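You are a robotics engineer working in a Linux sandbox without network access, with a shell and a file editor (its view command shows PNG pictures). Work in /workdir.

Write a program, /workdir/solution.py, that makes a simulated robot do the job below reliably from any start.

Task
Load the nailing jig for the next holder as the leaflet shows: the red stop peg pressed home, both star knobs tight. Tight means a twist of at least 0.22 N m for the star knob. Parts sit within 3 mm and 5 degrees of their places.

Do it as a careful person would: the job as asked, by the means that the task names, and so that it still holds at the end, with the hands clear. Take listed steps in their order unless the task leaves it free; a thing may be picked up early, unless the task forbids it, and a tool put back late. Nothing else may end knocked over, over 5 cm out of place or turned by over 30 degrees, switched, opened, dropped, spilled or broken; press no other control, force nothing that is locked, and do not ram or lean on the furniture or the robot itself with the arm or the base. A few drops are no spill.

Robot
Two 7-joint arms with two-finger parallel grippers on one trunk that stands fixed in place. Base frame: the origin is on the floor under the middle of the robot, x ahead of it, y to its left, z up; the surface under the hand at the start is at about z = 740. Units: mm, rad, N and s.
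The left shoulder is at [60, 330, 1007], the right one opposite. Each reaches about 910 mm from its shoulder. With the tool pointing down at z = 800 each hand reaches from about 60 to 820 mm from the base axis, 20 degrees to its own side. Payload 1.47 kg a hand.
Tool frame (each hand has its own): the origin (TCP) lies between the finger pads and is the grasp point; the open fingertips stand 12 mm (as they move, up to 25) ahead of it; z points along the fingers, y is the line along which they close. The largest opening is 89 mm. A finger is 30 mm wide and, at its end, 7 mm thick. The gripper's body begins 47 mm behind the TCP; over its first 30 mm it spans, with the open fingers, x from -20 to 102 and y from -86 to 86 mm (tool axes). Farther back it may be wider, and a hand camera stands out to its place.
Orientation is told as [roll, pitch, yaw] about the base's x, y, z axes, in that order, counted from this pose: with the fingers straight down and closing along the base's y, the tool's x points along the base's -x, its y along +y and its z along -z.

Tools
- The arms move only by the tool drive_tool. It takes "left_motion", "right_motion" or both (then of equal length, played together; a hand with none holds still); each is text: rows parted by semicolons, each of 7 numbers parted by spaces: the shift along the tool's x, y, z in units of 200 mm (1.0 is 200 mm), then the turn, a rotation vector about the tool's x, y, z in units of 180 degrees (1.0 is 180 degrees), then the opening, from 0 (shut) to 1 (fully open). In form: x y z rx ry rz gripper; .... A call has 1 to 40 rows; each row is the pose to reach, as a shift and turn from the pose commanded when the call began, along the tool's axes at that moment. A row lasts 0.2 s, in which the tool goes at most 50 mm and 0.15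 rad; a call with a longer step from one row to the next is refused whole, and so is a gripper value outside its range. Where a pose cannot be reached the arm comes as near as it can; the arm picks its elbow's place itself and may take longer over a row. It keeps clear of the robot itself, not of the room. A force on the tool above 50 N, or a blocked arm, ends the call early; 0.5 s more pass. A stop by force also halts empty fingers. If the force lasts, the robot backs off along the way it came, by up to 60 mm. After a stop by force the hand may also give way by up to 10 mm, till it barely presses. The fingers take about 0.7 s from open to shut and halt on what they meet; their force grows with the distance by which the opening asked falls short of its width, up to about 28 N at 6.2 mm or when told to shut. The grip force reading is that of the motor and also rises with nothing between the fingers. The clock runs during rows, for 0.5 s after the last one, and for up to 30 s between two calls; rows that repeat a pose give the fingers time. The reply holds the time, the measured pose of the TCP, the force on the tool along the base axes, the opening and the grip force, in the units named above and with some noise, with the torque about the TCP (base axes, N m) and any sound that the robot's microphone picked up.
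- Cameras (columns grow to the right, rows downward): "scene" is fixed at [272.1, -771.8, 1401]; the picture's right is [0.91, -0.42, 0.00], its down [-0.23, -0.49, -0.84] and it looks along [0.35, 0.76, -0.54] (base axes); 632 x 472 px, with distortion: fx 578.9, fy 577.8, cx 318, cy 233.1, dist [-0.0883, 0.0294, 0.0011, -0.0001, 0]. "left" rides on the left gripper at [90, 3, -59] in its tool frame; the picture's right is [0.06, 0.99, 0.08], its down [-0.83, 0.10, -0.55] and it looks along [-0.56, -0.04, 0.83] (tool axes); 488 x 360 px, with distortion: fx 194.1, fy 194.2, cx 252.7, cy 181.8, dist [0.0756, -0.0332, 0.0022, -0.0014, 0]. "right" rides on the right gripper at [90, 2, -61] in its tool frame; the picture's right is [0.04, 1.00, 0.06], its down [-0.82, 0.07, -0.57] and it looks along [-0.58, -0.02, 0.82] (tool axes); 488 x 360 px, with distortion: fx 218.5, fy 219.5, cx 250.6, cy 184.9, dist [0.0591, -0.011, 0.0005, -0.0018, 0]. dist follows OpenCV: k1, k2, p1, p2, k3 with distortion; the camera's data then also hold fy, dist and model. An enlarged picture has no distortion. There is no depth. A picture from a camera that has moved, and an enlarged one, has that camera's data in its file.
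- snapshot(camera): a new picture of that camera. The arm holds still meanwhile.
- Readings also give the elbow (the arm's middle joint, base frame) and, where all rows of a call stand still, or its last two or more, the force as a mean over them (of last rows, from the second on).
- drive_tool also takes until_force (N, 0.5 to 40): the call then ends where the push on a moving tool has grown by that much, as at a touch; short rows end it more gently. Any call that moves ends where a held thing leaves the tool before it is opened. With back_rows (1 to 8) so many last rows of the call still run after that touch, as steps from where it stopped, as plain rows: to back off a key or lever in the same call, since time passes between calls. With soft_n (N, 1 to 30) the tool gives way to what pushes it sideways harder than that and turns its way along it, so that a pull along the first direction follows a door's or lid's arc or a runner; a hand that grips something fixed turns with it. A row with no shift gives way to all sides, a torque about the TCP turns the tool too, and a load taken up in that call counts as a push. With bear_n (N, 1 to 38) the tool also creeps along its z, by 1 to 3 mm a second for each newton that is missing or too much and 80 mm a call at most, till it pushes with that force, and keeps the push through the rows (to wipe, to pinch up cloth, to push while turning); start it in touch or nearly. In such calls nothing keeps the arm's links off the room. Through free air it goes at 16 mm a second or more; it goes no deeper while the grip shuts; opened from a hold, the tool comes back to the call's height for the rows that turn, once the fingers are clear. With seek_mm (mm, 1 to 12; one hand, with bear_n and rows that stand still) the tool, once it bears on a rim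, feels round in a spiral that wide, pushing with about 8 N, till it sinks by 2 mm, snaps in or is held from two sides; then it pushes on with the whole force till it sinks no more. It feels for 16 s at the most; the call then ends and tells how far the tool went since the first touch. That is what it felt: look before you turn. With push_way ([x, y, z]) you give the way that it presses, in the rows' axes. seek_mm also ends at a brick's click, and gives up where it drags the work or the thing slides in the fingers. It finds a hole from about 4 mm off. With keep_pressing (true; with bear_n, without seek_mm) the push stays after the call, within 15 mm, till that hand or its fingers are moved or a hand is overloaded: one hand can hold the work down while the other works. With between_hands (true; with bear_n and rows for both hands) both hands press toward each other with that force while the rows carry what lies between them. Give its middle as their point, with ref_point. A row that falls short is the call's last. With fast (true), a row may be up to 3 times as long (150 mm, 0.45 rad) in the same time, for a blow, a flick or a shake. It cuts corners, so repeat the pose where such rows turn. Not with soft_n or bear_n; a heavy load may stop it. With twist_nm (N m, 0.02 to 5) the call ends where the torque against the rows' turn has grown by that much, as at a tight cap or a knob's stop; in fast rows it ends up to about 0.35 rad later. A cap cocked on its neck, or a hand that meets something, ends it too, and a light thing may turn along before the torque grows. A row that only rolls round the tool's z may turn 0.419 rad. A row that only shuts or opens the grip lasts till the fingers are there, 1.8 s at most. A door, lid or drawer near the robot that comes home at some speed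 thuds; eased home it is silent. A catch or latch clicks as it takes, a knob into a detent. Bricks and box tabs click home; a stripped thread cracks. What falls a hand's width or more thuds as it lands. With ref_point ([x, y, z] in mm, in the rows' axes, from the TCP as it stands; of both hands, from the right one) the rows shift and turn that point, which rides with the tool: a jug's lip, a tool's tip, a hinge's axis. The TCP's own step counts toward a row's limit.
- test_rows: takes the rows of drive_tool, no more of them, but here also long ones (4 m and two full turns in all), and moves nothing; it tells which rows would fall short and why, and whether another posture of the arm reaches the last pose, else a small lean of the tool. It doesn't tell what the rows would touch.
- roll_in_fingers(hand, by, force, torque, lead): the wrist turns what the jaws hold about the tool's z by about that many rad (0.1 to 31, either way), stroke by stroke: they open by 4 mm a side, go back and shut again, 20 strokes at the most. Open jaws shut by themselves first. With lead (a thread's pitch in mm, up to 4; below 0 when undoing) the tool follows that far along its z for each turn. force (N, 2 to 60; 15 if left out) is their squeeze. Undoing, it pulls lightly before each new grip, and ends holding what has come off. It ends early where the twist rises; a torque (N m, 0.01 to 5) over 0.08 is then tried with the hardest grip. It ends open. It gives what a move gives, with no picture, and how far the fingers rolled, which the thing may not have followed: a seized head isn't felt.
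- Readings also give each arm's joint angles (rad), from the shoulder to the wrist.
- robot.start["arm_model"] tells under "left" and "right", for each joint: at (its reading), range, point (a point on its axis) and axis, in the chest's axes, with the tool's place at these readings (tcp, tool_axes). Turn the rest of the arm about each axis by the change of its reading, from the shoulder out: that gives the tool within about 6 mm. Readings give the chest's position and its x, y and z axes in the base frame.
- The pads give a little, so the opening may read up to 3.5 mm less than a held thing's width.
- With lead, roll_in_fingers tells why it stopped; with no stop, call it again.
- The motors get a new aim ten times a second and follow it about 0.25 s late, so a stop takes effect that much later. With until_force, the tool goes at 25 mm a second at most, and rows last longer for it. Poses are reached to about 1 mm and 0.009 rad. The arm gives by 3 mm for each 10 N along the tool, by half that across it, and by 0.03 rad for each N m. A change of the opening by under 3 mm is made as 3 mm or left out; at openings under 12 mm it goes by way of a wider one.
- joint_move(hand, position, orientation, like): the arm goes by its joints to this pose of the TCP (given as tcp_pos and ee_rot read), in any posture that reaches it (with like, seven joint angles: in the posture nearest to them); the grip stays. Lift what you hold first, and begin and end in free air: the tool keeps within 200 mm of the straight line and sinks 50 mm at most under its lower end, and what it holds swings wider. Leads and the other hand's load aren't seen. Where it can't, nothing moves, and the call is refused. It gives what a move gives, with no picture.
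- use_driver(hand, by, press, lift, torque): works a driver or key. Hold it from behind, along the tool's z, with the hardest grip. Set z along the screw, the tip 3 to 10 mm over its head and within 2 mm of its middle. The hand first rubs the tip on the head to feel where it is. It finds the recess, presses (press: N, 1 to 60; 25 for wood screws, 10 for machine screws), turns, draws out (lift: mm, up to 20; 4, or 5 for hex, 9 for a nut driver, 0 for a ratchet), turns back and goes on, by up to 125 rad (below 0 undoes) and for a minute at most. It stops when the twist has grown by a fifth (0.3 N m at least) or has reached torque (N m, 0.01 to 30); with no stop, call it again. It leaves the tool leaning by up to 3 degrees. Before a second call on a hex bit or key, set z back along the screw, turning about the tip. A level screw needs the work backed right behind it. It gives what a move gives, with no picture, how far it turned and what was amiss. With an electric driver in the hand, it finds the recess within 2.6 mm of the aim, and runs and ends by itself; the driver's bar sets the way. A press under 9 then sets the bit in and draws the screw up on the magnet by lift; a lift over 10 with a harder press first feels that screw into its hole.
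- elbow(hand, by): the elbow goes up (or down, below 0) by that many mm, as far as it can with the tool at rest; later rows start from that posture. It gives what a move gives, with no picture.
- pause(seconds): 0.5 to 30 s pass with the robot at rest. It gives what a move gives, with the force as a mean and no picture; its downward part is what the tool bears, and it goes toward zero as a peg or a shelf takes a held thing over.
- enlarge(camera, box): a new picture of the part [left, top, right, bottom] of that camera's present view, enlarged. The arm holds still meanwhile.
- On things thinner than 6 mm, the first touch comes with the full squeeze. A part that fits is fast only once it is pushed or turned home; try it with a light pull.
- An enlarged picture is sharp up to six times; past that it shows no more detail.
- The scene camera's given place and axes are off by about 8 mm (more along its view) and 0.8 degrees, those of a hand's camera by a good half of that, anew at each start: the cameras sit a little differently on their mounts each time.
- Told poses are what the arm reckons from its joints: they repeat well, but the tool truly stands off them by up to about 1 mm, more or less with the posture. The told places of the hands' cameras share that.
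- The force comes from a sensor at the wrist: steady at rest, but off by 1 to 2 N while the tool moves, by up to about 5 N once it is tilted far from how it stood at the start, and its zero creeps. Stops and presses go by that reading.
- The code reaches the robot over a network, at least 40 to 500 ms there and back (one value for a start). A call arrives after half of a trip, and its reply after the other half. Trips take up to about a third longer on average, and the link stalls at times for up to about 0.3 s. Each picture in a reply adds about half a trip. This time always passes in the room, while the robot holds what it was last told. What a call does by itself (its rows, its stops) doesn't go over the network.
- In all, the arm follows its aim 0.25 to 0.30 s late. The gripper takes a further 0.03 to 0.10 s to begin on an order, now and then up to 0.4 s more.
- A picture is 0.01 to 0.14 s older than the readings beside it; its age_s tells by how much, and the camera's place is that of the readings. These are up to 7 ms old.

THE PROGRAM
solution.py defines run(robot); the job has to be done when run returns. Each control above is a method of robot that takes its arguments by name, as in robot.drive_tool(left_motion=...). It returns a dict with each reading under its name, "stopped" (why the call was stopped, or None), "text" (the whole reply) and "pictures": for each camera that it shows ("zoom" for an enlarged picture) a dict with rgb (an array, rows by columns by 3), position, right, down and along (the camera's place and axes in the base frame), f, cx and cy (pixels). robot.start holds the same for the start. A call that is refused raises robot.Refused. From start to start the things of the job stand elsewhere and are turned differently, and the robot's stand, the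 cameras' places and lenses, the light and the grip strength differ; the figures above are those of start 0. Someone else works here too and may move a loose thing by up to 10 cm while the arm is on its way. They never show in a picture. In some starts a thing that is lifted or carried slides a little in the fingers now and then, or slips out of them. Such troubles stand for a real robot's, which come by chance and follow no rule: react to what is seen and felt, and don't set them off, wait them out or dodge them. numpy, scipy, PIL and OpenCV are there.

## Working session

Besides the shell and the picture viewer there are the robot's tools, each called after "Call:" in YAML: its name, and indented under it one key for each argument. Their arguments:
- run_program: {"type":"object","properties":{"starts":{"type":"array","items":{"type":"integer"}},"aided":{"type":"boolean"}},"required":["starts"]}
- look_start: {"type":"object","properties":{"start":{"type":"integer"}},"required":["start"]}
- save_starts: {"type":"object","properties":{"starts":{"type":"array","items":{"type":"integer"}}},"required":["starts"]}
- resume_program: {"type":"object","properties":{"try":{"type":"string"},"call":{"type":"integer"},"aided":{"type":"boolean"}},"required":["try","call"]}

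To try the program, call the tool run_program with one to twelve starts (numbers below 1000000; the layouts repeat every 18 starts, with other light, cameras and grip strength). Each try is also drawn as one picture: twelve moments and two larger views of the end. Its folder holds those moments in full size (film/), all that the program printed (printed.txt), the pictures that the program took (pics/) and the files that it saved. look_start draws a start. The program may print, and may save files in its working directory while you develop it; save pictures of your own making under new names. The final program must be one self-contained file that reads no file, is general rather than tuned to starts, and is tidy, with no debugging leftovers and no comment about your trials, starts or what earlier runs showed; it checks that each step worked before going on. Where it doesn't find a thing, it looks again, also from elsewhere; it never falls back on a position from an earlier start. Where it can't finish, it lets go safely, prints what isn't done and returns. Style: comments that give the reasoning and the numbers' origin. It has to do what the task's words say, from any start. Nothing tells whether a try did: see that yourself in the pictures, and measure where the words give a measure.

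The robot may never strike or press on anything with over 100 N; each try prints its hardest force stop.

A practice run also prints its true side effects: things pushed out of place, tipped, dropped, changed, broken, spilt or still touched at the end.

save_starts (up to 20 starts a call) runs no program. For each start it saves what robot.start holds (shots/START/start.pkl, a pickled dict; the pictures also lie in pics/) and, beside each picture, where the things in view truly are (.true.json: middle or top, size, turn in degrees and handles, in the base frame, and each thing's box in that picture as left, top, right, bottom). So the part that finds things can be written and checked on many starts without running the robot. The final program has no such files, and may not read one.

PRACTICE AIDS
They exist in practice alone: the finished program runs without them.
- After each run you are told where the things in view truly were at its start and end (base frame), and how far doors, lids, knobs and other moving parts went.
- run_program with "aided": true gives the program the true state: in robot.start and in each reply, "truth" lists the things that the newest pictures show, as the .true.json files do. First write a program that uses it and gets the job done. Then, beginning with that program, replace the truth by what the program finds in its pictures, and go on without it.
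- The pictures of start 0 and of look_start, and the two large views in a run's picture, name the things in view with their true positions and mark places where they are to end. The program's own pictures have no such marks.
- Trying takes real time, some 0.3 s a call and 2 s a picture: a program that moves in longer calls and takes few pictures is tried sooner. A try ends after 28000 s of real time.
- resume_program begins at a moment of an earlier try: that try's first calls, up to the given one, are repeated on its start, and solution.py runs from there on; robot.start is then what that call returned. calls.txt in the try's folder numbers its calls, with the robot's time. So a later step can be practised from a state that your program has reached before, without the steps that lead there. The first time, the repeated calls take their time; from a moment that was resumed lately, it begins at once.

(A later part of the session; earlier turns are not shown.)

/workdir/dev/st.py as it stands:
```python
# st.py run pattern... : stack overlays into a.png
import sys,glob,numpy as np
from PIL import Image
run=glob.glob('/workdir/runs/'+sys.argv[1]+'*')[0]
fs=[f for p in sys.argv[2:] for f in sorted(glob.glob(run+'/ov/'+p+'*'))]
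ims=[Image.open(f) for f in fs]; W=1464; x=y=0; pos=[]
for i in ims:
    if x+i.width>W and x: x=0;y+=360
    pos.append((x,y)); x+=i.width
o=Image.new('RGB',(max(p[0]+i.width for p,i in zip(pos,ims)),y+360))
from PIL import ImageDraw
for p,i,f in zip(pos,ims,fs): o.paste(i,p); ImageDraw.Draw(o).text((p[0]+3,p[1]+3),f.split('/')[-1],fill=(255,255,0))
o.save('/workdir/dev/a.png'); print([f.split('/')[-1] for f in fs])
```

View /workdir/start0/pics/000_scene.png

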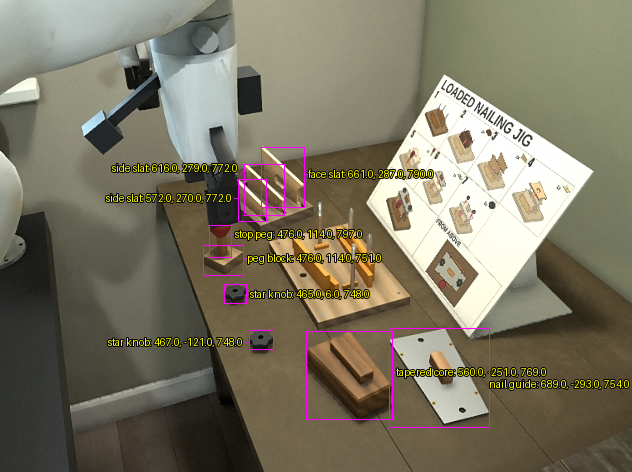

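```bash
cd /workdir; cut -c1-420 runs/015_start2/printed.txt | sed -n '151,400p' | grep -v '^  fit' | awk '/step 5/,0' | grep -v 'swing<\|go<travel' | cut -c1-400 | head -110
```

```text
== step 5 call 167 cpu 10
  see #172 sight peg 0.69 at [482.4 122.5 763.9] yaw 0.8 moved [ 0.45  0.36 -0.27] [ 0.04 -0.06  0.43] ov/172_sight_peg_55.jpg
   #173 t227 l drive<open_to<pick<load_peg [ 500.2  199.8 1059.7] yaw -0.1 F [ 0.1  0.1 -0.1] M [-0.01  0.02  0.  ] op 62.9 gf 0.1  
  see #176 sight peg 0.67 at [482.1 123.1 764.7] yaw -59.6 moved [-0.65  0.05  0.74] [-0.13  0.08 -0.19] ov/176_sight_peg_56.jpg
   #177 t230 l drive<go<pick<load_peg [480.2 122.8 882.4] yaw 30.5 F [0.  0.1 0. ] M [-0.02  0.01  0.  ] op 62.9 gf 0.0 {'until_force': 5} 
  see #179 sight peg 0.67 at [482.2 122.5 764.7] yaw -59.8 moved [ 0.53 -0.21  0.02] [-0.07 -0.05 -0.24] ov/179_sight_peg_57.jpg
   #180 t231 l drive<go<settle<pick [481.6 121.9 882.3] yaw 30.0 F [ 0.1  0.1 -0.1] M [-0.02  0.01  0.  ] op 62.9 gf 0.0  
   #181 t232 l drive<go<settle<pick [481.  121.3 882.5] yaw 30.0 F [0.  0.  0.2] M [-0.01 -0.01  0.01] op 62.9 gf 0.0  
   #182 t235 l drive<feel<pick<load_peg [480.2 121.4 847.7] yaw 30.5 F [0.3 0.1 0. ] M [-0.02  0.05  0.  ] op 62.9 gf 0.1 {'until_force': 5} 
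   #183 t237 l drive<open_to<grasp<pick [479.8 121.2 847.6] yaw 30.5 F [0.1 0.2 0. ] M [-0.02  0.    0.  ] op 38.3 gf 27.9  
  see #188 measure peg 0.75 at [596.   10.6 890.8] yaw -89.6 moved [-0.55  0.09 -0.31] [ 0.04  0.37 -0.04] ov/188_measure_peg_58.jpg
   #189 t247 l drive<go<lower<load_peg [592.   10.  860.7] yaw 1.0 F [ 0.   0.1 -0.3] M [-0.02  0.02  0.  ] op 38.3 gf 28.1 {'until_force': 8} 
  see #192 measure peg 0.62 at [594.9  10.4 777.5] yaw -89.4 moved [ 0.02 -0.04 -0.03] [-0.05 -0.01  0.  ] ov/192_measure_peg_60.jpg
   #193 t248 l drive<go<settle<lower [593.1  10.  862. ] yaw 1.0 F [-0.1  0.3 -0.5] M [-0.04 -0.01  0.  ] op 38.3 gf 28.2  
   #194 t249 l drive<go<settle<lower [593.5   7.9 861.2] yaw 1.0 F [-0.3  0.2 -0.5] M [-0.03 -0.03  0.  ] op 38.3 gf 27.9  
   #195 t250 l drive<go<settle<lower [592.8   9.9 861.7] yaw 1.0 F [-0.1  0.2 -0.3] M [-0.03 -0.01 -0.01] op 38.3 gf 28.0  
   #196 t251 l drive<go<settle<lower [593.2   9.4 861.8] yaw 1.0 F [ 0.   0.1 -0.4] M [-0.01  0.01 -0.01] op 38.3 gf 28.3  
   #197 t254 l drive<feel<lower<load_peg [594.    9.2 852.5] yaw 1.0 F [0.6 0.  0.2] M [-0.05 -0.08  0.  ] op 38.3 gf 27.7 {'until_force': 8} stopped in row 12 (left hand): TOUCH
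left 7.833697408740136
   #198 t255 l drive<open_to<release<load_peg [593.2   9.3 852.4] yaw 1.0 F [0.  0.  0.1] M [0. 0. 0.] op 49.3 gf 0.2  
   #199 t257 l drive<go<release<load_peg [593.3   8.7 893.1] yaw 1.0 F [ 0.1  0.1 -0.1] M [-0.02  0.02  0.  ] op 49.3 gf 0.0  
   #200 t258 l drive<open_to<load_peg<run [593.2   8.6 893. ] yaw 1.0 F [ 0.   0.2 -0.1] M [-0.02  0.    0.  ] op 0.0 gf 22.7  
   #201 t262 l drive<feel<load_peg<run [596.5   8.7 876.6] yaw 0.5 F [0.  0.1 0.3] M [-0.02  0.01  0.  ] op 0.0 gf 22.4 {'until_force': 3} stopped in row 15 (left hand): TOUCH
   #202 t266 l drive<load_peg<run<<module> [598.4   5.3 870.9] yaw 0.3 F [-9.9  4.7 38. ] M [ 0.19  0.81 -0.02] op 0.0 gf 21.7 {'bear_n': 38} 
   #203 t267 l drive<go<load_peg<run [594.8  11.5 868.3] yaw 0.6 F [ 0.3 -0.8  2.4] M [-0.02 -0.04 -0.01] op 0.0 gf 23.0  heard: snap
   #204 t268 l drive<open_to<load_peg<run [595.   12.7 866.4] yaw 1.0 F [0. 0. 0.] M [-0.01  0.    0.  ] op 60.0 gf 0.0  
  see #207 check peg 0.22 at [595.4   8.6 763.5] yaw -89.4 moved [ 0.77 -1.67 -0.75] [-0.01  0.83 -0.  ] ov/207_check_peg_62.jpg
peg support 0.22 off [0.32 0.07 0.36] [-0.23  2.15  0.01]
== step 6 call 207 cpu 12
  see #212 sight guide 0.74 at [ 727.6 -283.3  742.8] yaw -84.0 moved [-1.01 -0.29  0.47] [0.27 0.15 0.14] ov/212_sight_guide_64.jpg
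   #213 t276 r drive<open_to<pick<load_guide [ 500.3 -200.3 1059.9] yaw 0.1 F [0.6 0.1 0.1] M [-0.03  0.09 -0.02] op 41.5 gf 0.0  
  see #216 sight guide 0.75 at [ 727.6 -285.1  743.2] yaw -83.7 moved [ 1.78 -0.19  0.38] [ 0.12 -0.27  0.23] ov/216_sight_guide_65.jpg
   #217 t283 r drive<go<pick<load_guide [ 727.6 -284.3  812.1] yaw -83.9 F [0.5 0.2 0.3] M [-0.04  0.07 -0.01] op 41.5 gf 0.1 {'until_force': 5} 
  see #219 sight guide 0.77 at [ 727.  -285.1  743.4] yaw -83.9 moved [-0.02 -0.63  0.14] [ 0.01  0.09 -0.2 ] ov/219_sight_guide_66.jpg
   #220 t284 r drive<go<settle<pick [ 727.2 -285.5  813.9] yaw -83.9 F [0.7 0.3 0.4] M [-0.06  0.09 -0.01] op 41.5 gf 0.0  
   #221 t285 r drive<go<settle<pick [ 727.3 -285.4  814. ] yaw -83.9 F [0.8 0.4 0.3] M [-0.08  0.11 -0.01] op 41.5 gf 0.0  
   #222 t286 r drive<go<settle<pick [ 726.1 -284.7  812.9] yaw -83.9 F [0.8 0.2 0.3] M [-0.04  0.1  -0.01] op 41.5 gf 0.0  
   #223 t286 r drive<go<settle<pick [ 726.9 -285.3  812.5] yaw -84.0 F [0.7 0.3 0.2] M [-0.07  0.09 -0.01] op 41.5 gf 0.0  
   #224 t290 r drive<feel<pick<load_guide [ 727.1 -285.5  777.9] yaw -84.0 F [0.7 0.2 0. ] M [-0.04  0.1  -0.01] op 41.5 gf 0.0 {'until_force': 5} 
   #225 t291 r drive<open_to<grasp<pick [ 727.3 -285.5  778.4] yaw -84.0 F [1.3 0.2 0.1] M [-0.06  0.16  0.  ] op 17.7 gf 28.0  
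  see #230 measure guide 0.74 at [658.3   8.  878.1] yaw -89.4 moved [ 0.3   0.31 -0.42] [0.04 0.03 0.04] ov/230_measure_guide_67.jpg
   #231 t299 r drive<go<lower<load_guide [657.   11.1 894.8] yaw -89.4 F [ 0.5  0.5 -2.3] M [-0.1   0.06 -0.01] op 17.7 gf 27.7 {'until_force': 6} 
  see #234 measure guide 0.72 at [657.   11.2 859.3] yaw -89.3 moved [ 0.01 -0.01  0.01] [-0. -0.  0.] ov/234_measure_guide_69.jpg
   #235 t300 r drive<go<settle<lower [656.9  10.1 894.9] yaw -89.5 F [ 0.5  0.1 -2.3] M [-0.04  0.06 -0.02] op 17.7 gf 27.7  
   #236 t304 r drive<feel<lower<load_guide [657.2  10.4 877. ] yaw -89.4 F [ 0.1  0.4 -1.4] M [-0.06  0.   -0.01] op 17.7 gf 27.5 {'until_force': 6} stopped in row 15 (right hand): TOUCH
left 1.4716640748564487
   #237 t305 r drive<open_to<release<load_guide [657.2  10.5 877. ] yaw -89.4 F [0.3 0.5 0.2] M [-0.08  0.03 -0.02] op 33.1 gf 0.0  
   #238 t307 r drive<go<release<load_guide [657.2   9.9 916.7] yaw -89.4 F [ 0.   0.4 -0.2] M [-0.08 -0.01 -0.01] op 33.1 gf 0.0  
  see #241 check guide 0.73 at [657.2  11.  841.4] yaw -89.3 moved [-0.44 -0.02 -0.16] [ 0.02 -0.11 -0.06] ov/241_check_guide_71.jpg
guide support 0.73 off [-0.64 -0.19  1.62] [ 0.14 -0.09  0.07]
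== step 7 call 241 cpu 14
  see #245 sight knob 0.63 at [483.  -19.6 742.8] yaw -0.3 moved [0.16 0.46 0.19] [-0.3  -0.13 -0.19] ov/245_sight_knob_73.jpg
  see #246 sight knob 0.55 at [ 605.3 -229.6  742.7] yaw 45.1 moved [ 0.83 -0.4   0.08] [ 0.09 -0.07 -1.93] ov/246_sight_knob_74.jpg
   #247 t314 l drive<open_to<pick<load_knob [ 500.3  200.2 1059.9] yaw 0.1 F [0.1 0.3 0. ] M [-0.04  0.02  0.  ] op 49.9 gf 0.0  
  see #249 sight knob 0.66 at [482.2 -18.7 742.9] yaw 119.5 moved [1.19 0.26 0.17] [ 0.03  0.07 -0.19] ov/249_sight_knob_75.jpg
   #250 t322 l drive<go<pick<load_knob [481.7 -18.3 806.4] yaw 119.7 F [0.  0.2 0.2] M [-0.03  0.01  0.  ] op 49.9 gf 0.2 {'until_force': 5} 
  see #251 sight knob 0.60 at [482.1 -18.7 743.4] yaw 119.6 moved [0.04 0.09 0.47] [ 0.05 -0.18  0.13] ov/251_sight_knob_76.jpg
   #252 t323 l drive<go<settle<pick [482.6 -18.4 806.3] yaw 119.7 F [0.  0.1 0.1] M [-0.02  0.    0.  ] op 49.9 gf 0.1  
   #253 t324 l drive<go<settle<pick [482.8 -18.6 807.6] yaw 119.7 F [-0.1  0.2  0. ] M [-0.03 -0.01 -0.01] op 49.9 gf 0.1  
   #254 t325 l drive<go<settle<pick [481.5 -17.9 806.6] yaw 119.2 F [-0.1  0.2  0.1] M [-0.03 -0.01  0.  ] op 49.9 gf 0.0  
   #255 t326 l drive<go<settle<pick [481.7 -19.2 805.8] yaw 119.7 F [0.  0.2 0.1] M [-0.02  0.   -0.01] op 49.9 gf 0.0  
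   #256 t329 l drive<feel<pick<load_knob [482.4 -19.1 772.8] yaw 119.7 F [-0.1  0.1  0.3] M [-0.02 -0.01  0.  ] op 49.9 gf 0.1 {'until_force': 5} 
   #257 t330 l drive<open_to<grasp<pick [482.3 -18.6 772.8] yaw 119.7 F [0.  0.1 0. ] M [-0.01  0.   -0.01] op 35.1 gf 28.1  
  see #262 measure knob 0.57 at [656.8  81.3 877.3] yaw -89.6 moved [ 0.45 -0.03  0.26] [ 0.02 -0.27 -0.  ] ov/262_measure_knob_77.jpg
   #263 t336 l drive<go<lower<load_knob [657.2  81.2 889.8] yaw 90.6 F [ 0.   0.  -0.2] M [-0.01  0.01 -0.01] op 35.1 gf 27.9 {'until_force': 4} 
  see #266 measure knob 0.59 at [657.   81.  860.7] yaw -89.5 moved [0.1  0.03 0.06] [-0.   -0.07 -0.01] ov/266_measure_knob_79.jpg
   #267 t338 l drive<go<settle<lower [657.2  82.3 888.9] yaw 91.2 F [ 0.   0.  -0.3] M [0.   0.01 0.  ] op 35.1 gf 28.1  
   #268 t338 l drive<go<settle<lower [657.2  82.2 888.7] yaw 90.6 F [-0.1 -0.1 -0.2] M [ 0.02 -0.01  0.  ] op 35.1 gf 27.6  
   #269 t340 l drive<feel<lower<load_knob [656.6  81.  884.2] yaw 90.6 F [-0.4  0.2 -1.9] M [ 0.   -0.05 -0.01] op 35.1 gf 27.3 {'until_force': 4} stopped in row 5 (left hand): TOUCH
left 9.080634801354904
   #270 t404 l load_knob<<lambda><run<<module> [657.1  80.9 880.5] yaw -9.8 F [0.  0.2 0.2] M [-0.04  0.    0.  ] op 51.9 gf 0.0 {'by': 25.0, 'torque': 0.32, 'lead': np.float64(1.4703496856081857)} fingers rolled: 17.453 | strokes: 7
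left 5.3855589460376905
   #271 t465 l load_knob<<lambda><run<<module> [656.2  81.  876.5] yaw -10.1 F [-0.2  0.1  0.4] M [-0.02 -0.02 -0.01] op 51.9 gf 0.1 {'by': 25.0, 'torque': 0.32, 'lead': np.float64(1.4703496856081857)} fingers rolled: 15.708 | strokes: 6
left 1.382261895986062
   #272 t489 l load_knob<<lambda><run<<module> [656.3  81.2 876.3] yaw 170.7 F [-0.2  0.1  0.1] M [-0.02 -0.02 -0.01] op 51.9 gf 0.1 {'by': 25.0, 'torque': 0.32, 'lead': np.float64(1.4703496856081857)} fingers rolled: 0.89 | strokes: 2 | stopped: the twist at the wrist rose to the torque asked for
left 1.1801897974833082
   #273 t490 l drive<open_to<load_knob<<lambda> [656.3  81.2 876.3] yaw 170.7 F [-0.6 -0.5  0.5] M [ 0.12 -0.05 -0.21] op 33.9 gf 27.4  
   #274 t491 l drive<go<load_knob<<lambda> [656.3  81.2 876.3] yaw 170.7 F [0.2 0.9 0.2] M [-0.45  0.12  0.11] op 33.9 gf 27.9  
   #275 t492 l drive<load_knob<<lambda><run [656.3  81.2 876.3] yaw 170.2 F [-0.1  0.4  0.2] M [-0.31  0.08 -0.12] op 33.9 gf 28.0 {'twist_nm': 0.26} stopped in row 3 (left hand): the torque grew by the amount asked; the commanded pose is now the measured one
   #276 t493 l drive<open_to<release<load_knob [656.3  81.3 876.2] yaw 170.3 F [-0.1  0.2  0.4] M [-0.03 -0.01  0.  ] op 48.1 gf 0.0  
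   #277 t495 l drive<go<release<load_knob [656.4  81.7 916.5] yaw 170.4 F [0.  0.2 0.1] M [-0.02  0.01  0.  ] op 48.1 gf 0.0  
  see #280 check knob 0.61 at [656.3  82.  847.8] yaw 7.5 moved [-0.33  0.71  0.55] [-0.58 -0.19 17.41] ov/280_check_knob_81.jpg
left knob support 0.61 off [ 0.   -0.18  1.09] [ 0.01 -0.33 96.32]
== step 8 call 280 cpu 15
  see #284 sight knob 0.69 at [ 604.3 -228.4  743.9] yaw 44.4 moved [0.88 0.88 0.17] [-0.21 -0.18  1.95] ov/284_sight_knob_83.jpg
   #285 t503 r drive<open_to<pick<load_knob [ 499.9 -200.1 1060.1] yaw -0.1 F [ 0.3  0.1 -0.1] M [-0.01  0.05 -0.01] op 50.5 gf 0.2  
  see #287 sight knob 0.75 at [ 604.5 -229.7  743.9] yaw -75.4 moved [ 1.27 -0.07  0.04] [-0.04 -0.12  0.28] ov/287_sight_knob_84.jpg
   #288 t510 r drive<go<pick<load_knob [ 603.8 -230.2  808.2] yaw -75.4 F [0.5 0.3 0.3] M [-0.05  0.07 -0.01] op 50.5 gf 0.1 {'until_force': 5} 
  see #290 sight knob 0.62 at [ 604.4 -229.7  743.7] yaw -75.0 moved [ 0.01 -0.13 -0.23] [-0.11  0.18  0.34] ov/290_sight_knob_85.jpg
   #291 t511 r drive<go<settle<pick [ 604.8 -229.4  806.6] yaw -74.9 F [0.2 0.3 0.3] M [-0.04  0.03 -0.01] op 50.5 gf 0.0  
   #292 t512 r drive<go<settle<pick [ 604.6 -229.6  806.6] yaw -74.9 F [0.4 0.1 0.2] M [-0.02  0.05 -0.01] op 50.5 gf 0.0  
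   #293 t515 r drive<feel<pick<load_knob [ 603.7 -230.2  772.8] yaw -74.9 F [0.5 0.2 0.1] M [-0.03  0.07 -0.01] op 50.5 gf 0.0 {'until_force': 5} 
   #294 t516 r drive<open_to<grasp<pick [ 603.4 -230.1  773.2] yaw -75.0 F [0.5 0.2 0.3] M [-0.03  0.08 -0.01] op 35.1 gf 27.7  
  see #299 measure knob 0.53 at [657.6 -59.7 878.6] yaw -89.4 moved [-0.44 -0.96 -0.39] [ 0.1   0.31 -0.08] ov/299_measure_knob_86.jpg
   #300 t522 r drive<go<lower<load_knob [658.  -62.5 889.5] yaw -89.3 F [ 0.5  0.3 -0.1] M [-0.03  0.06 -0.01] op 35.1 gf 28.0 {'until_force': 4} 
  see #303 measure knob 0.59 at [657.9 -62.  859.7] yaw -89.5 moved [-0.09  0.01  0.06] [-0.05  0.1  -0.05] ov/303_measure_knob_88.jpg
   #304 t524 r drive<go<settle<lower [658.3 -61.1 889.9] yaw -89.3 F [0.4 0.2 0.2] M [-0.03  0.06 -0.01] op 35.1 gf 27.9  
   #305 t525 r drive<go<settle<lower [658.  -62.5 889.2] yaw -89.3 F [0.4 0.3 0. ] M [-0.05  0.06 -0.01] op 35.1 gf 27.8  
   #306 t526 r drive<go<settle<lower [658.3 -61.7 888.8] yaw -89.3 F [0.5 0.3 0.1] M [-0.05  0.07 -0.01] op 35.1 gf 27.9  
   #307 t527 r drive<feel<lower<load_knob [658.  -61.4 883.9] yaw -89.3 F [ 0.  -0.1  0.6] M [-0.02  0.07  0.  ] op 35.1 gf 28.4 {'until_force': 4} stopped in row 6 (right hand): TOUCH
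left 8.46191682868789
   #308 t591 r load_knob<<lambda><run<<module> [657.9 -61.4 881.7] yaw 30.2 F [0.4 0.4 0.1] M [-0.05  0.06  0.  ] op 51.9 gf 0.0 {'by': 25.0, 'torque': 0.32, 'lead': np.float64(1.4703496856081857)} fingers rolled: 19.897 | strokes: 7
left 6.270148893495616
   #309 t661 r load_knob<<lambda><run<<module> [658.5 -61.3 880.7] yaw 146.4 F [0.6 0.8 0.3] M [-0.12  0.08 -0.01] op 51.9 gf 0.0 {'by': 25.0, 'torque': 0.32, 'lead': np.float64(1.4703496856081857)} fingers rolled: 14.382 | strokes: 7 | stopped: the twist at the wrist rose to the torque asked for
left 5.2579935422754716
   #310 t662 r drive<open_to<load_knob<<lambda> [658.5 -61.3 880.7] yaw 146.4 F [1.9 1.1 0.1] M [-0.05 -0.01  0.09] op 33.9 gf 28.1  
   #311 t663 r drive<go<load_knob<<lambda> [658.5 -61.3 880.7] yaw 146.4 F [-0.3  0.1  1.4] M [-0.17  0.23 -0.12] op 33.9 gf 28.3  
   #312 t664 r drive<load_knob<<lambda><run [658.4 -61.2 880.7] yaw 145.4 F [2.  1.5 0.3] M [-0.26  0.17  0.07] op 33.9 gf 27.7 {'twist_nm': 0.26} stopped in row 4 (right hand): the torque grew by the amount asked; the commanded pose is now the measured one
   #313 t665 r drive<open_to<release<load_knob [658.4 -61.2 880.7] yaw 145.4 F [0.9 0.7 0.3] M [-0.11  0.13  0.  ] op 48.1 gf 0.1  
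   #314 t667 r drive<go<release<load_knob [658.4 -61.7 920.9] yaw 145.4 F [0.5 0.8 0.3] M [-0.11  0.06  0.  ] op 48.1 gf 0.1  
```

```bash
cd /workdir; awk '/step 8/,0' runs/015_start1/printed.txt | cut -c1-420 | head -60; echo; echo ------; awk '/step 1 /,0' runs/015_start5/printed.txt | cut -c1-420 | head -40
```

```text
== step 8 call 288 cpu 16
   #289 t569 l swing<travel<park<load_knob [ 419.5  260.4 1059.7] yaw 60.1 F [-1.   0.1 -0.2] M [ 0.   -0.15 -0.01] op 47.4 gf 0.0  
   #290 t571 r swing<travel<survey<find [ 500.4 -199.5 1060.3] yaw 0.0 F [ 0.  -0.2  0.7] M [ 0.03 -0.02  0.02] op 32.6 gf 0.0  
  see #292 sight knob 0.64 at [ 507.3 -110.4  741. ] yaw 0.1 moved [-0.97  1.3  -0.01] [-0.09  0.    0.08] ov/292_sight_knob_86.jpg
   #293 t573 r drive<open_to<pick<load_knob [ 500.1 -199.9 1060.3] yaw -0.1 F [ 0.1 -0.4  0.6] M [0.05 0.   0.02] op 48.6 gf 0.1  
   #294 t577 r swing<travel<pick<load_knob [ 507.6 -110.3  899.2] yaw -119.7 F [ 0.2 -0.4  0.9] M [0.06 0.01 0.02] op 48.6 gf 0.0  
  see #295 sight knob 0.73 at [ 507.3 -112.   741.4] yaw -119.8 moved [1.36 0.84 0.35] [ 0.05 -0.05  0.03] ov/295_sight_knob_87.jpg
   #296 t582 r drive<go<pick<load_knob [ 507.4 -112.3  805.1] yaw -120.0 F [ 0.7 -0.3  0.5] M [0.04 0.07 0.01] op 48.6 gf 0.1 {'until_force': 5} 
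  see #298 sight knob 0.67 at [ 507.  -111.5  742. ] yaw -119.9 moved [-0.31 -0.52  0.61] [ 0.05  0.07 -0.06] ov/298_sight_knob_88.jpg
   #299 t584 r drive<go<settle<pick [ 506.8 -110.3  804.8] yaw -120.0 F [ 0.  -0.1  0.6] M [ 0.02 -0.01  0.02] op 48.6 gf 0.0  
   #300 t585 r drive<go<settle<pick [ 506.8 -112.4  806. ] yaw -120.0 F [ 0.1 -0.1  0.5] M [0.01 0.02 0.01] op 48.6 gf 0.0  
   #301 t586 r drive<go<settle<pick [ 507.9 -111.4  805. ] yaw -119.5 F [ 0.1 -0.1  0.8] M [0.01 0.01 0.02] op 48.6 gf 0.0  
   #302 t587 r drive<go<settle<pick [ 506.1 -111.3  804.8] yaw -120.0 F [ 0.1 -0.2  0.8] M [0.03 0.02 0.02] op 48.6 gf 0.0  
   #303 t591 r drive<feel<pick<load_knob [ 507.2 -111.8  770.4] yaw -120.0 F [ 0.1 -0.1  0.8] M [0.01 0.   0.02] op 48.6 gf 0.0 {'until_force': 5} 
   #304 t592 r drive<open_to<grasp<pick [ 507.  -111.3  770.7] yaw -120.0 F [ 0.1 -0.1  1. ] M [0.02 0.02 0.02] op 33.9 gf 24.5  
   #305 t595 r drive<go<travel<lower [ 506.6 -111.9  905.6] yaw -120.0 F [ 0.3 -0.2  0.2] M [0.02 0.03 0.02] op 33.9 gf 24.6  
   #306 t597 r swing<travel<lower<load_knob [673.  -39.7 904.9] yaw -88.9 F [0.  0.2 0.3] M [-0.03 -0.01  0.02] op 33.9 gf 25.1  
  see #309 measure knob 0.55 at [672.9 -39.3 876. ] yaw -88.8 moved [-0.52  0.   -0.16] [0.02 0.37 0.04] ov/309_measure_knob_89.jpg
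  fit #309 measure knob 0.55 at [672.9 -39.3 876. ] yaw -88.78 s 0.9562 moved [-0.02  0.    0.01] [0.01 0.02 0.02]
  fit #309 measure jig 0.78 at [672.3  28.3 758.4] yaw -88.68 s 0.9562 moved [ 1.27  1.63 -0.23] [0.27 0.06 0.01]
   #310 t600 r drive<go<lower<load_knob [673.5 -41.  884.4] yaw -88.4 F [ 0.4 -0.1  0.5] M [0.02 0.05 0.02] op 33.9 gf 25.3 {'until_force': 4} 
  see #313 measure knob 0.56 at [673.4 -40.9 855.5] yaw -88.3 moved [-0.06 -0.02  0.02] [0.   0.04 0.02] ov/313_measure_knob_91.jpg
  fit #313 measure knob 0.57 at [673.4 -40.9 855.5] yaw -88.24 s 0.9562 moved [-0.01  0.    0.01] [0.   0.   0.01]
  fit #313 measure jig 0.83 at [671.9  28.2 758.4] yaw -88.69 s 0.9562 moved [ 0.01 -0.41  0.02] [ 0.01  0.01 -0.  ]
   #314 t603 r drive<go<settle<lower [673.5 -40.9 884.3] yaw -88.9 F [ 0.4 -0.2  0.5] M [0.03 0.05 0.02] op 33.9 gf 24.6  
   #315 t605 r drive<feel<lower<load_knob [673.5 -40.7 878.2] yaw -88.9 F [-0.2  0.8 -1.7] M [-0.01  0.01  0.02] op 33.9 gf 24.7 {'until_force': 4} stopped in row 6 (right hand): TOUCH
left 7.772629375832025
   #316 t627 r load_knob<<lambda><run<<module> [675.4 -42.9 879.8] yaw -148.9 F [0.1 0.  0.7] M [0.   0.01 0.02] op 0.0 gf 19.9 {'by': 25.0, 'torque': 0.32, 'lead': np.float64(1.4342335006095062)} heard: thud | fingers rolled: 4.189 | strokes: 2 | stopped: the grip shut on nothing
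left 9.376489153429247
   #317 t629 r load_knob<<lambda><run<<module> [675.4 -42.9 879.8] yaw -148.9 F [0.  0.1 0.6] M [-0.02 -0.01  0.02] op 0.0 gf 19.4 {'by': 25.0, 'torque': 0.32, 'lead': np.float64(1.4342335006095062)} fingers rolled: 0.0 | strokes: 0 | stopped: the jaws are shut, and hold nothing
left 9.376489153429247
   #318 t632 r load_knob<<lambda><run<<module> [675.4 -42.9 879.8] yaw -148.9 F [-0.1  0.1  0.5] M [-0.02 -0.02  0.01] op 0.0 gf 19.5 {'by': 25.0, 'torque': 0.32, 'lead': np.float64(1.4342335006095062)} fingers rolled: 0.0 | strokes: 0 | stopped: the jaws are shut, and hold nothing
left 9.376489153429247
   #319 t633 r drive<open_to<load_knob<<lambda> [675.4 -42.9 879.8] yaw -148.9 F [ 0.1 -0.1  0.5] M [0.01 0.01 0.02] op 0.0 gf 19.6  
TROUBLE in step 8 the part has slipped out
== end step 8 False call 319 cpu 17

------
== step 1 call 25 cpu 4
   #26 t44 r swing<travel<survey<find [ 500.1 -199.9 1059.9] yaw -0.2 F [-0.1  0.3  0.1] M [-0.03 -0.02  0.  ] op 88.9 gf 0.1  
  see #28 sight core 0.70 at [ 581.2 -315.3  739.7] yaw -106.7 moved [-0.41  0.34 -0.6 ] [-0.24 -0.23  0.03] ov/028_sight_core_11.jpg
   #29 t47 r drive<open_to<pick<load_core [ 500.1 -200.  1060. ] yaw -0.2 F [0.1 0.1 0.2] M [-0.02  0.01  0.  ] op 44.4 gf 0.0  
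   #30 t50 r swing<travel<pick<load_core [ 581.9 -315.6  897.9] yaw -106.9 F [-0.1  0.1  0. ] M [-0.01 -0.02  0.  ] op 44.4 gf 0.0  
  see #32 sight core 0.54 at [ 581.2 -314.5  740.2] yaw -106.6 moved [-0.74 -0.19  0.43] [-0.11  0.49  0.08] ov/032_sight_core_12.jpg
   #33 t53 r drive<go<pick<load_core [ 581.8 -314.7  842.3] yaw -106.3 F [-0.1  0.1  0.3] M [-0.01 -0.03  0.  ] op 44.4 gf 0.2 {'until_force': 5} 
  see #35 sight core 0.02 at [ 581.7 -315.   740.2] yaw -105.4 moved [0.3  0.6  0.06] [ 0.02 -0.04  1.19] ov/035_sight_core_13.jpg
TROUBLE in step 1 the part is no longer where it was
   #36 t55 r drive<go<travel<survey [ 581.6 -314.5  899.2] yaw -106.3 F [ 0.   0.1 -0.1] M [-0.01  0.    0.  ] op 44.4 gf 0.0  
   #37 t58 r swing<travel<survey<find [ 499.7 -199.7 1059.8] yaw 0.2 F [ 0.  -0.1 -0.2] M [0.02 0.   0.  ] op 44.4 gf 0.0  
  see #39 sight core 0.61 at [ 518.1 -359.2  740.5] yaw -109.6 moved [-0.76 -0.17 -0.06] [-0.28  0.19  0.45] ov/039_sight_core_14.jpg
   #40 t60 r drive<open_to<pick<load_core [ 500.1 -200.2 1059.9] yaw 0.0 F [0. 0. 0.] M [0. 0. 0.] op 44.4 gf 0.0  
   #41 t63 r swing<travel<pick<load_core [ 518.5 -359.5  897.7] yaw -109.5 F [-0.2  0.1  0.1] M [ 0.   -0.03 -0.01] op 44.4 gf 0.0  
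  see #43 sight core 0.52 at [ 517.5 -358.5  740.4] yaw -109.7 moved [-0.42 -0.79 -0.06] [-0.29  0.22 -0.06] ov/043_sight_core_15.jpg
   #44 t66 r drive<go<pick<load_core [ 517.8 -359.3  842.1] yaw -109.5 F [-0.2 -0.1  0.1] M [ 0.02 -0.02  0.  ] op 44.4 gf 0.0 {'until_force': 5} 
  see #46 sight core 0.58 at [ 518.1 -358.5  740.3] yaw -109.7 moved [-0.2   0.63 -0.12] [ 0.03  0.17 -0.01] ov/046_sight_core_16.jpg
   #47 t68 r drive<go<settle<pick [ 518.7 -358.7  842.7] yaw -110.1 F [0.  0.1 0.1] M [-0.02 -0.01  0.  ] op 44.4 gf 0.0  
   #48 t69 r drive<go<settle<pick [ 518.2 -359.7  841.2] yaw -109.5 F [-0.2 -0.1  0. ] M [ 0.01 -0.02  0.  ] op 44.4 gf 0.0  
   #49 t70 r drive<go<settle<pick [ 518.9 -359.1  842.7] yaw -109.6 F [-0.1  0.  -0.1] M [ 0.   -0.02  0.  ] op 44.4 gf 0.0  
   #50 t71 r drive<go<settle<pick [ 519.  -358.8  841.2] yaw -109.5 F [0.3 0.  0. ] M [-0.01  0.04  0.01] op 44.4 gf 0.1  
   #51 t74 r drive<feel<pick<load_core [ 518.6 -359.6  807. ] yaw -110.1 F [-0.2  0.   0.2] M [ 0.01 -0.03  0.  ] op 44.4 gf 0.0 {'until_force': 5} 
   #52 t76 r drive<open_to<grasp<pick [ 518.6 -359.6  807.1] yaw -110.1 F [-0.1  0.   0.1] M [ 0.05 -0.08  0.01] op 21.3 gf 28.0  
   #53 t78 r drive<go<travel<lower [ 518.3 -359.5  940.3] yaw -110.0 F [0.3 0.1 0.1] M [-0.01  0.04  0.  ] op 0.0 gf 21.7  heard: thud | stopped in row 8 (right hand): the held thing left the tool; the commanded pose is now the measured one
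TROUBLE in step 1 the part has slipped out
== end step 1 False call 53 cpu 5
```

View /workdir/runs/015_start2/film.png

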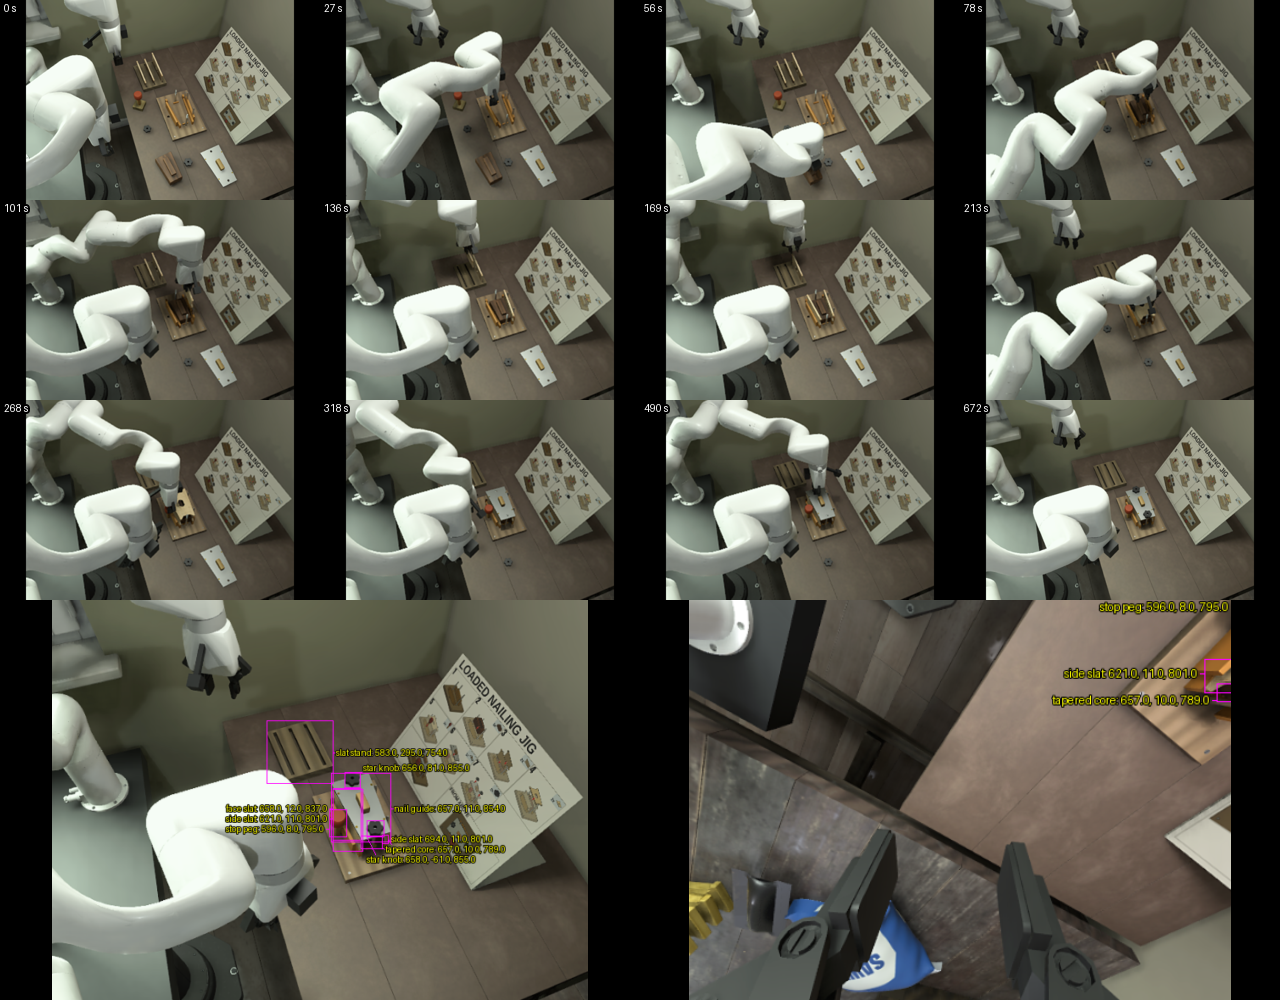

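```bash
cd /workdir; ls pics dev/*.png shots | head -60; cd dev; python st.py 015_start6 074 083; awk '/step 2 /,0' ../runs/015_start6/printed.txt | cut -c1-200 | head -50
```

```text
dev/a.png
dev/b.png
dev/sheet0.png
dev/sheet1.png
dev/sheet2.png

pics:

shots:
0
1
10
11
12
13
14
15
16
17
2
3
4
5
6
7
8
9
['074_sight_side_29.jpg', '083_sight_side_34.jpg']
== step 2 call 54 cpu 5
   #55 t84 r drive<go<travel<park [669.5  34.7 890.7] yaw -87.9 F [-0.3 -0.2  0.2] M [ 0.02 -0.04  0.  ] op 36.3 gf 0.0  
   #56 t86 r swing<travel<park<find_slats [ 420.  -260.2 1059.7] yaw -60.2 F [0.7 0.1 0.4] M [-0.02  0.09  0.  ] op 36.3 gf 0.0  
   #57 t88 l swing<travel<survey<find [ 500.2  199.9 1059.9] yaw 0.0 F [-0.4  0.1 -0.2] M [-0.01 -0.05  0.01] op 88.7 gf 0.1  
  see #59 sight rack 0.70 at [636.9 256.  729.9] yaw -78.9 moved [-0.45  1.15 -0.88] [ 0.11  0.02 -0.13] ov/059_sight_rack_20.jpg
  see #61 find_slats side 0.87 at [594.4 247.5 763.4] yaw -78.9 moved [ 0.27 -0.31  0.35] [-2.23  0.07  0.06] ov/061_find_slats_side_21.jpg
-1 [(0.87, 'side'), (0.07, 'side'), (0.05, 'face'), (0.06, 'face')]
  see #61 find_slats side 0.91 at [636.5 255.9 763.5] yaw -78.8 moved [ 0.12 -0.34  0.36] [-1.87  0.13  0.01] ov/061_find_slats_side_22.jpg
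0 [(0.91, 'side'), (0.06, 'side'), (0.15, 'face'), (0.11, 'face')]
  see #61 find_slats face 0.73 at [679.  263.5 776.5] yaw -78.9 moved [ 0.86 -0.55 -0.03] [-0.01 -0.02 -0.02] ov/061_find_slats_face_23.jpg
1 [(0.08, 'side'), (0.08, 'side'), (0.73, 'face'), (0.05, 'face')]
   #62 t91 l drive<open_to<pick<load_side [ 499.9  200.  1060.3] yaw 0.1 F [ 0.  -0.1  0.2] M [0.03 0.   0.01] op 18.9 gf 0.1  
   #63 t94 l swing<travel<pick<load_side [597.1 243.4 893.8] yaw 100.9 F [ 0.1 -0.8  0.1] M [0.13 0.02 0.01] op 18.9 gf 0.0  
  see #65 sight side 0.38 at [593.3 246.4 763.4] yaw -77.8 moved [ 0.83 -0.02  1.33] [ 0.06  1.04 -0.  ] ov/065_sight_side_24.jpg
TROUBLE in step 2 the part is no longer where it was
   #66 t97 l swing<travel<survey<find [ 499.8  200.7 1060.5] yaw -0.1 F [ 0.  -0.3 -0.1] M [ 0.06 -0.01  0.01] op 18.9 gf 0.1  
  see #68 sight rack 0.70 at [636.7 256.  730. ] yaw -78.9 moved [-0.51  1.06 -0.93] [ 0.01  0.03 -0.15] ov/068_sight_rack_25.jpg
  see #70 find_slats side 0.87 at [594.3 247.6 763.5] yaw -78.9 moved [ 0.25 -0.33  0.22] [-2.22  0.07  0.05] ov/070_find_slats_side_26.jpg
-1 [(0.87, 'side'), (0.08, 'side'), (0.05, 'face'), (0.07, 'face')]
  see #70 find_slats side 0.90 at [636.3 255.8 763.7] yaw -78.8 moved [ 0.2  -0.25  0.39] [-2.14  0.16  0.  ] ov/070_find_slats_side_27.jpg
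0 [(0.9, 'side'), (0.08, 'side'), (0.07, 'face'), (0.11, 'face')]
  see #70 find_slats face 0.64 at [678.6 264.  777. ] yaw -78.9 moved [ 0.29 -0.16  0.1 ] [-0.07  0.01 -0.03] ov/070_find_slats_face_28.jpg
1 [(0.08, 'side'), (0.08, 'side'), (0.64, 'face'), (0.05, 'face')]
   #71 t100 l drive<open_to<pick<load_side [ 500.1  200.6 1060.4] yaw -0.0 F [-0.2 -0.3  0.1] M [ 0.06 -0.04  0.01] op 18.9 gf 0.0  
   #72 t102 l swing<travel<pick<load_side [596.6 243.1 894.2] yaw 101.0 F [-0.4 -0.4 -0.5] M [ 0.08 -0.04  0.01] op 18.9 gf 0.0  
  see #74 sight side 0.23 at [593.5 246.4 763.5] yaw -78.2 moved [1.   0.02 1.05] [ 0.02  0.61 -0.02] ov/074_sight_side_29.jpg
TROUBLE in step 2 the part is no longer where it was
   #75 t106 l swing<travel<survey<find [ 499.7  199.8 1059.8] yaw 0.0 F [-0.3  0.1 -0.4] M [-0.01 -0.04  0.01] op 18.9 gf 0.1  
  see #77 sight rack 0.70 at [636.7 255.9 730. ] yaw -78.9 moved [-0.52  1.05 -0.91] [ 0.08  0.02 -0.15] ov/077_sight_rack_30.jpg
  see #79 find_slats side 0.85 at [594.2 247.4 763.5] yaw -78.8 moved [ 0.26 -0.29  0.33] [-2.3   0.07  0.06] ov/079_find_slats_side_31.jpg
-1 [(0.85, 'side'), (0.07, 'side'), (0.07, 'face'), (0.06, 'face')]
  see #79 find_slats side 0.91 at [636.3 255.7 763.6] yaw -78.8 moved [ 0.21 -0.27  0.31] [-1.74  0.12  0.01] ov/079_find_slats_side_32.jpg
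0 [(0.91, 'side'), (0.07, 'side'), (0.07, 'face'), (0.11, 'face')]
  see #79 find_slats face 0.64 at [678.6 264.  776.8] yaw -78.9 moved [ 0.25 -0.33  0.09] [ 0.02  0.   -0.04] ov/079_find_slats_face_33.jpg
1 [(0.06, 'side'), (0.09, 'side'), (0.64, 'face'), (0.04, 'face')]
   #80 t108 l drive<open_to<pick<load_side [ 499.9  199.9 1059.7] yaw 0.1 F [ 0.   0.  -0.3] M [0.01 0.   0.01] op 18.9 gf 0.1  
   #81 t111 l swing<travel<pick<load_side [596.7 243.7 894. ] yaw 101.1 F [-0.4 -0.3  0.1] M [ 0.05 -0.05  0.01] op 18.9 gf 0.1  
  see #83 sight side 0.32 at [593.4 246.5 763.5] yaw -78.6 moved [0.76 0.03 1.04] [ 0.15  0.24 -0.03] ov/083_sight_side_34.jpg
TROUBLE in step 2 the part is no longer where it was
== end step 2 False call 83 cpu 7
```

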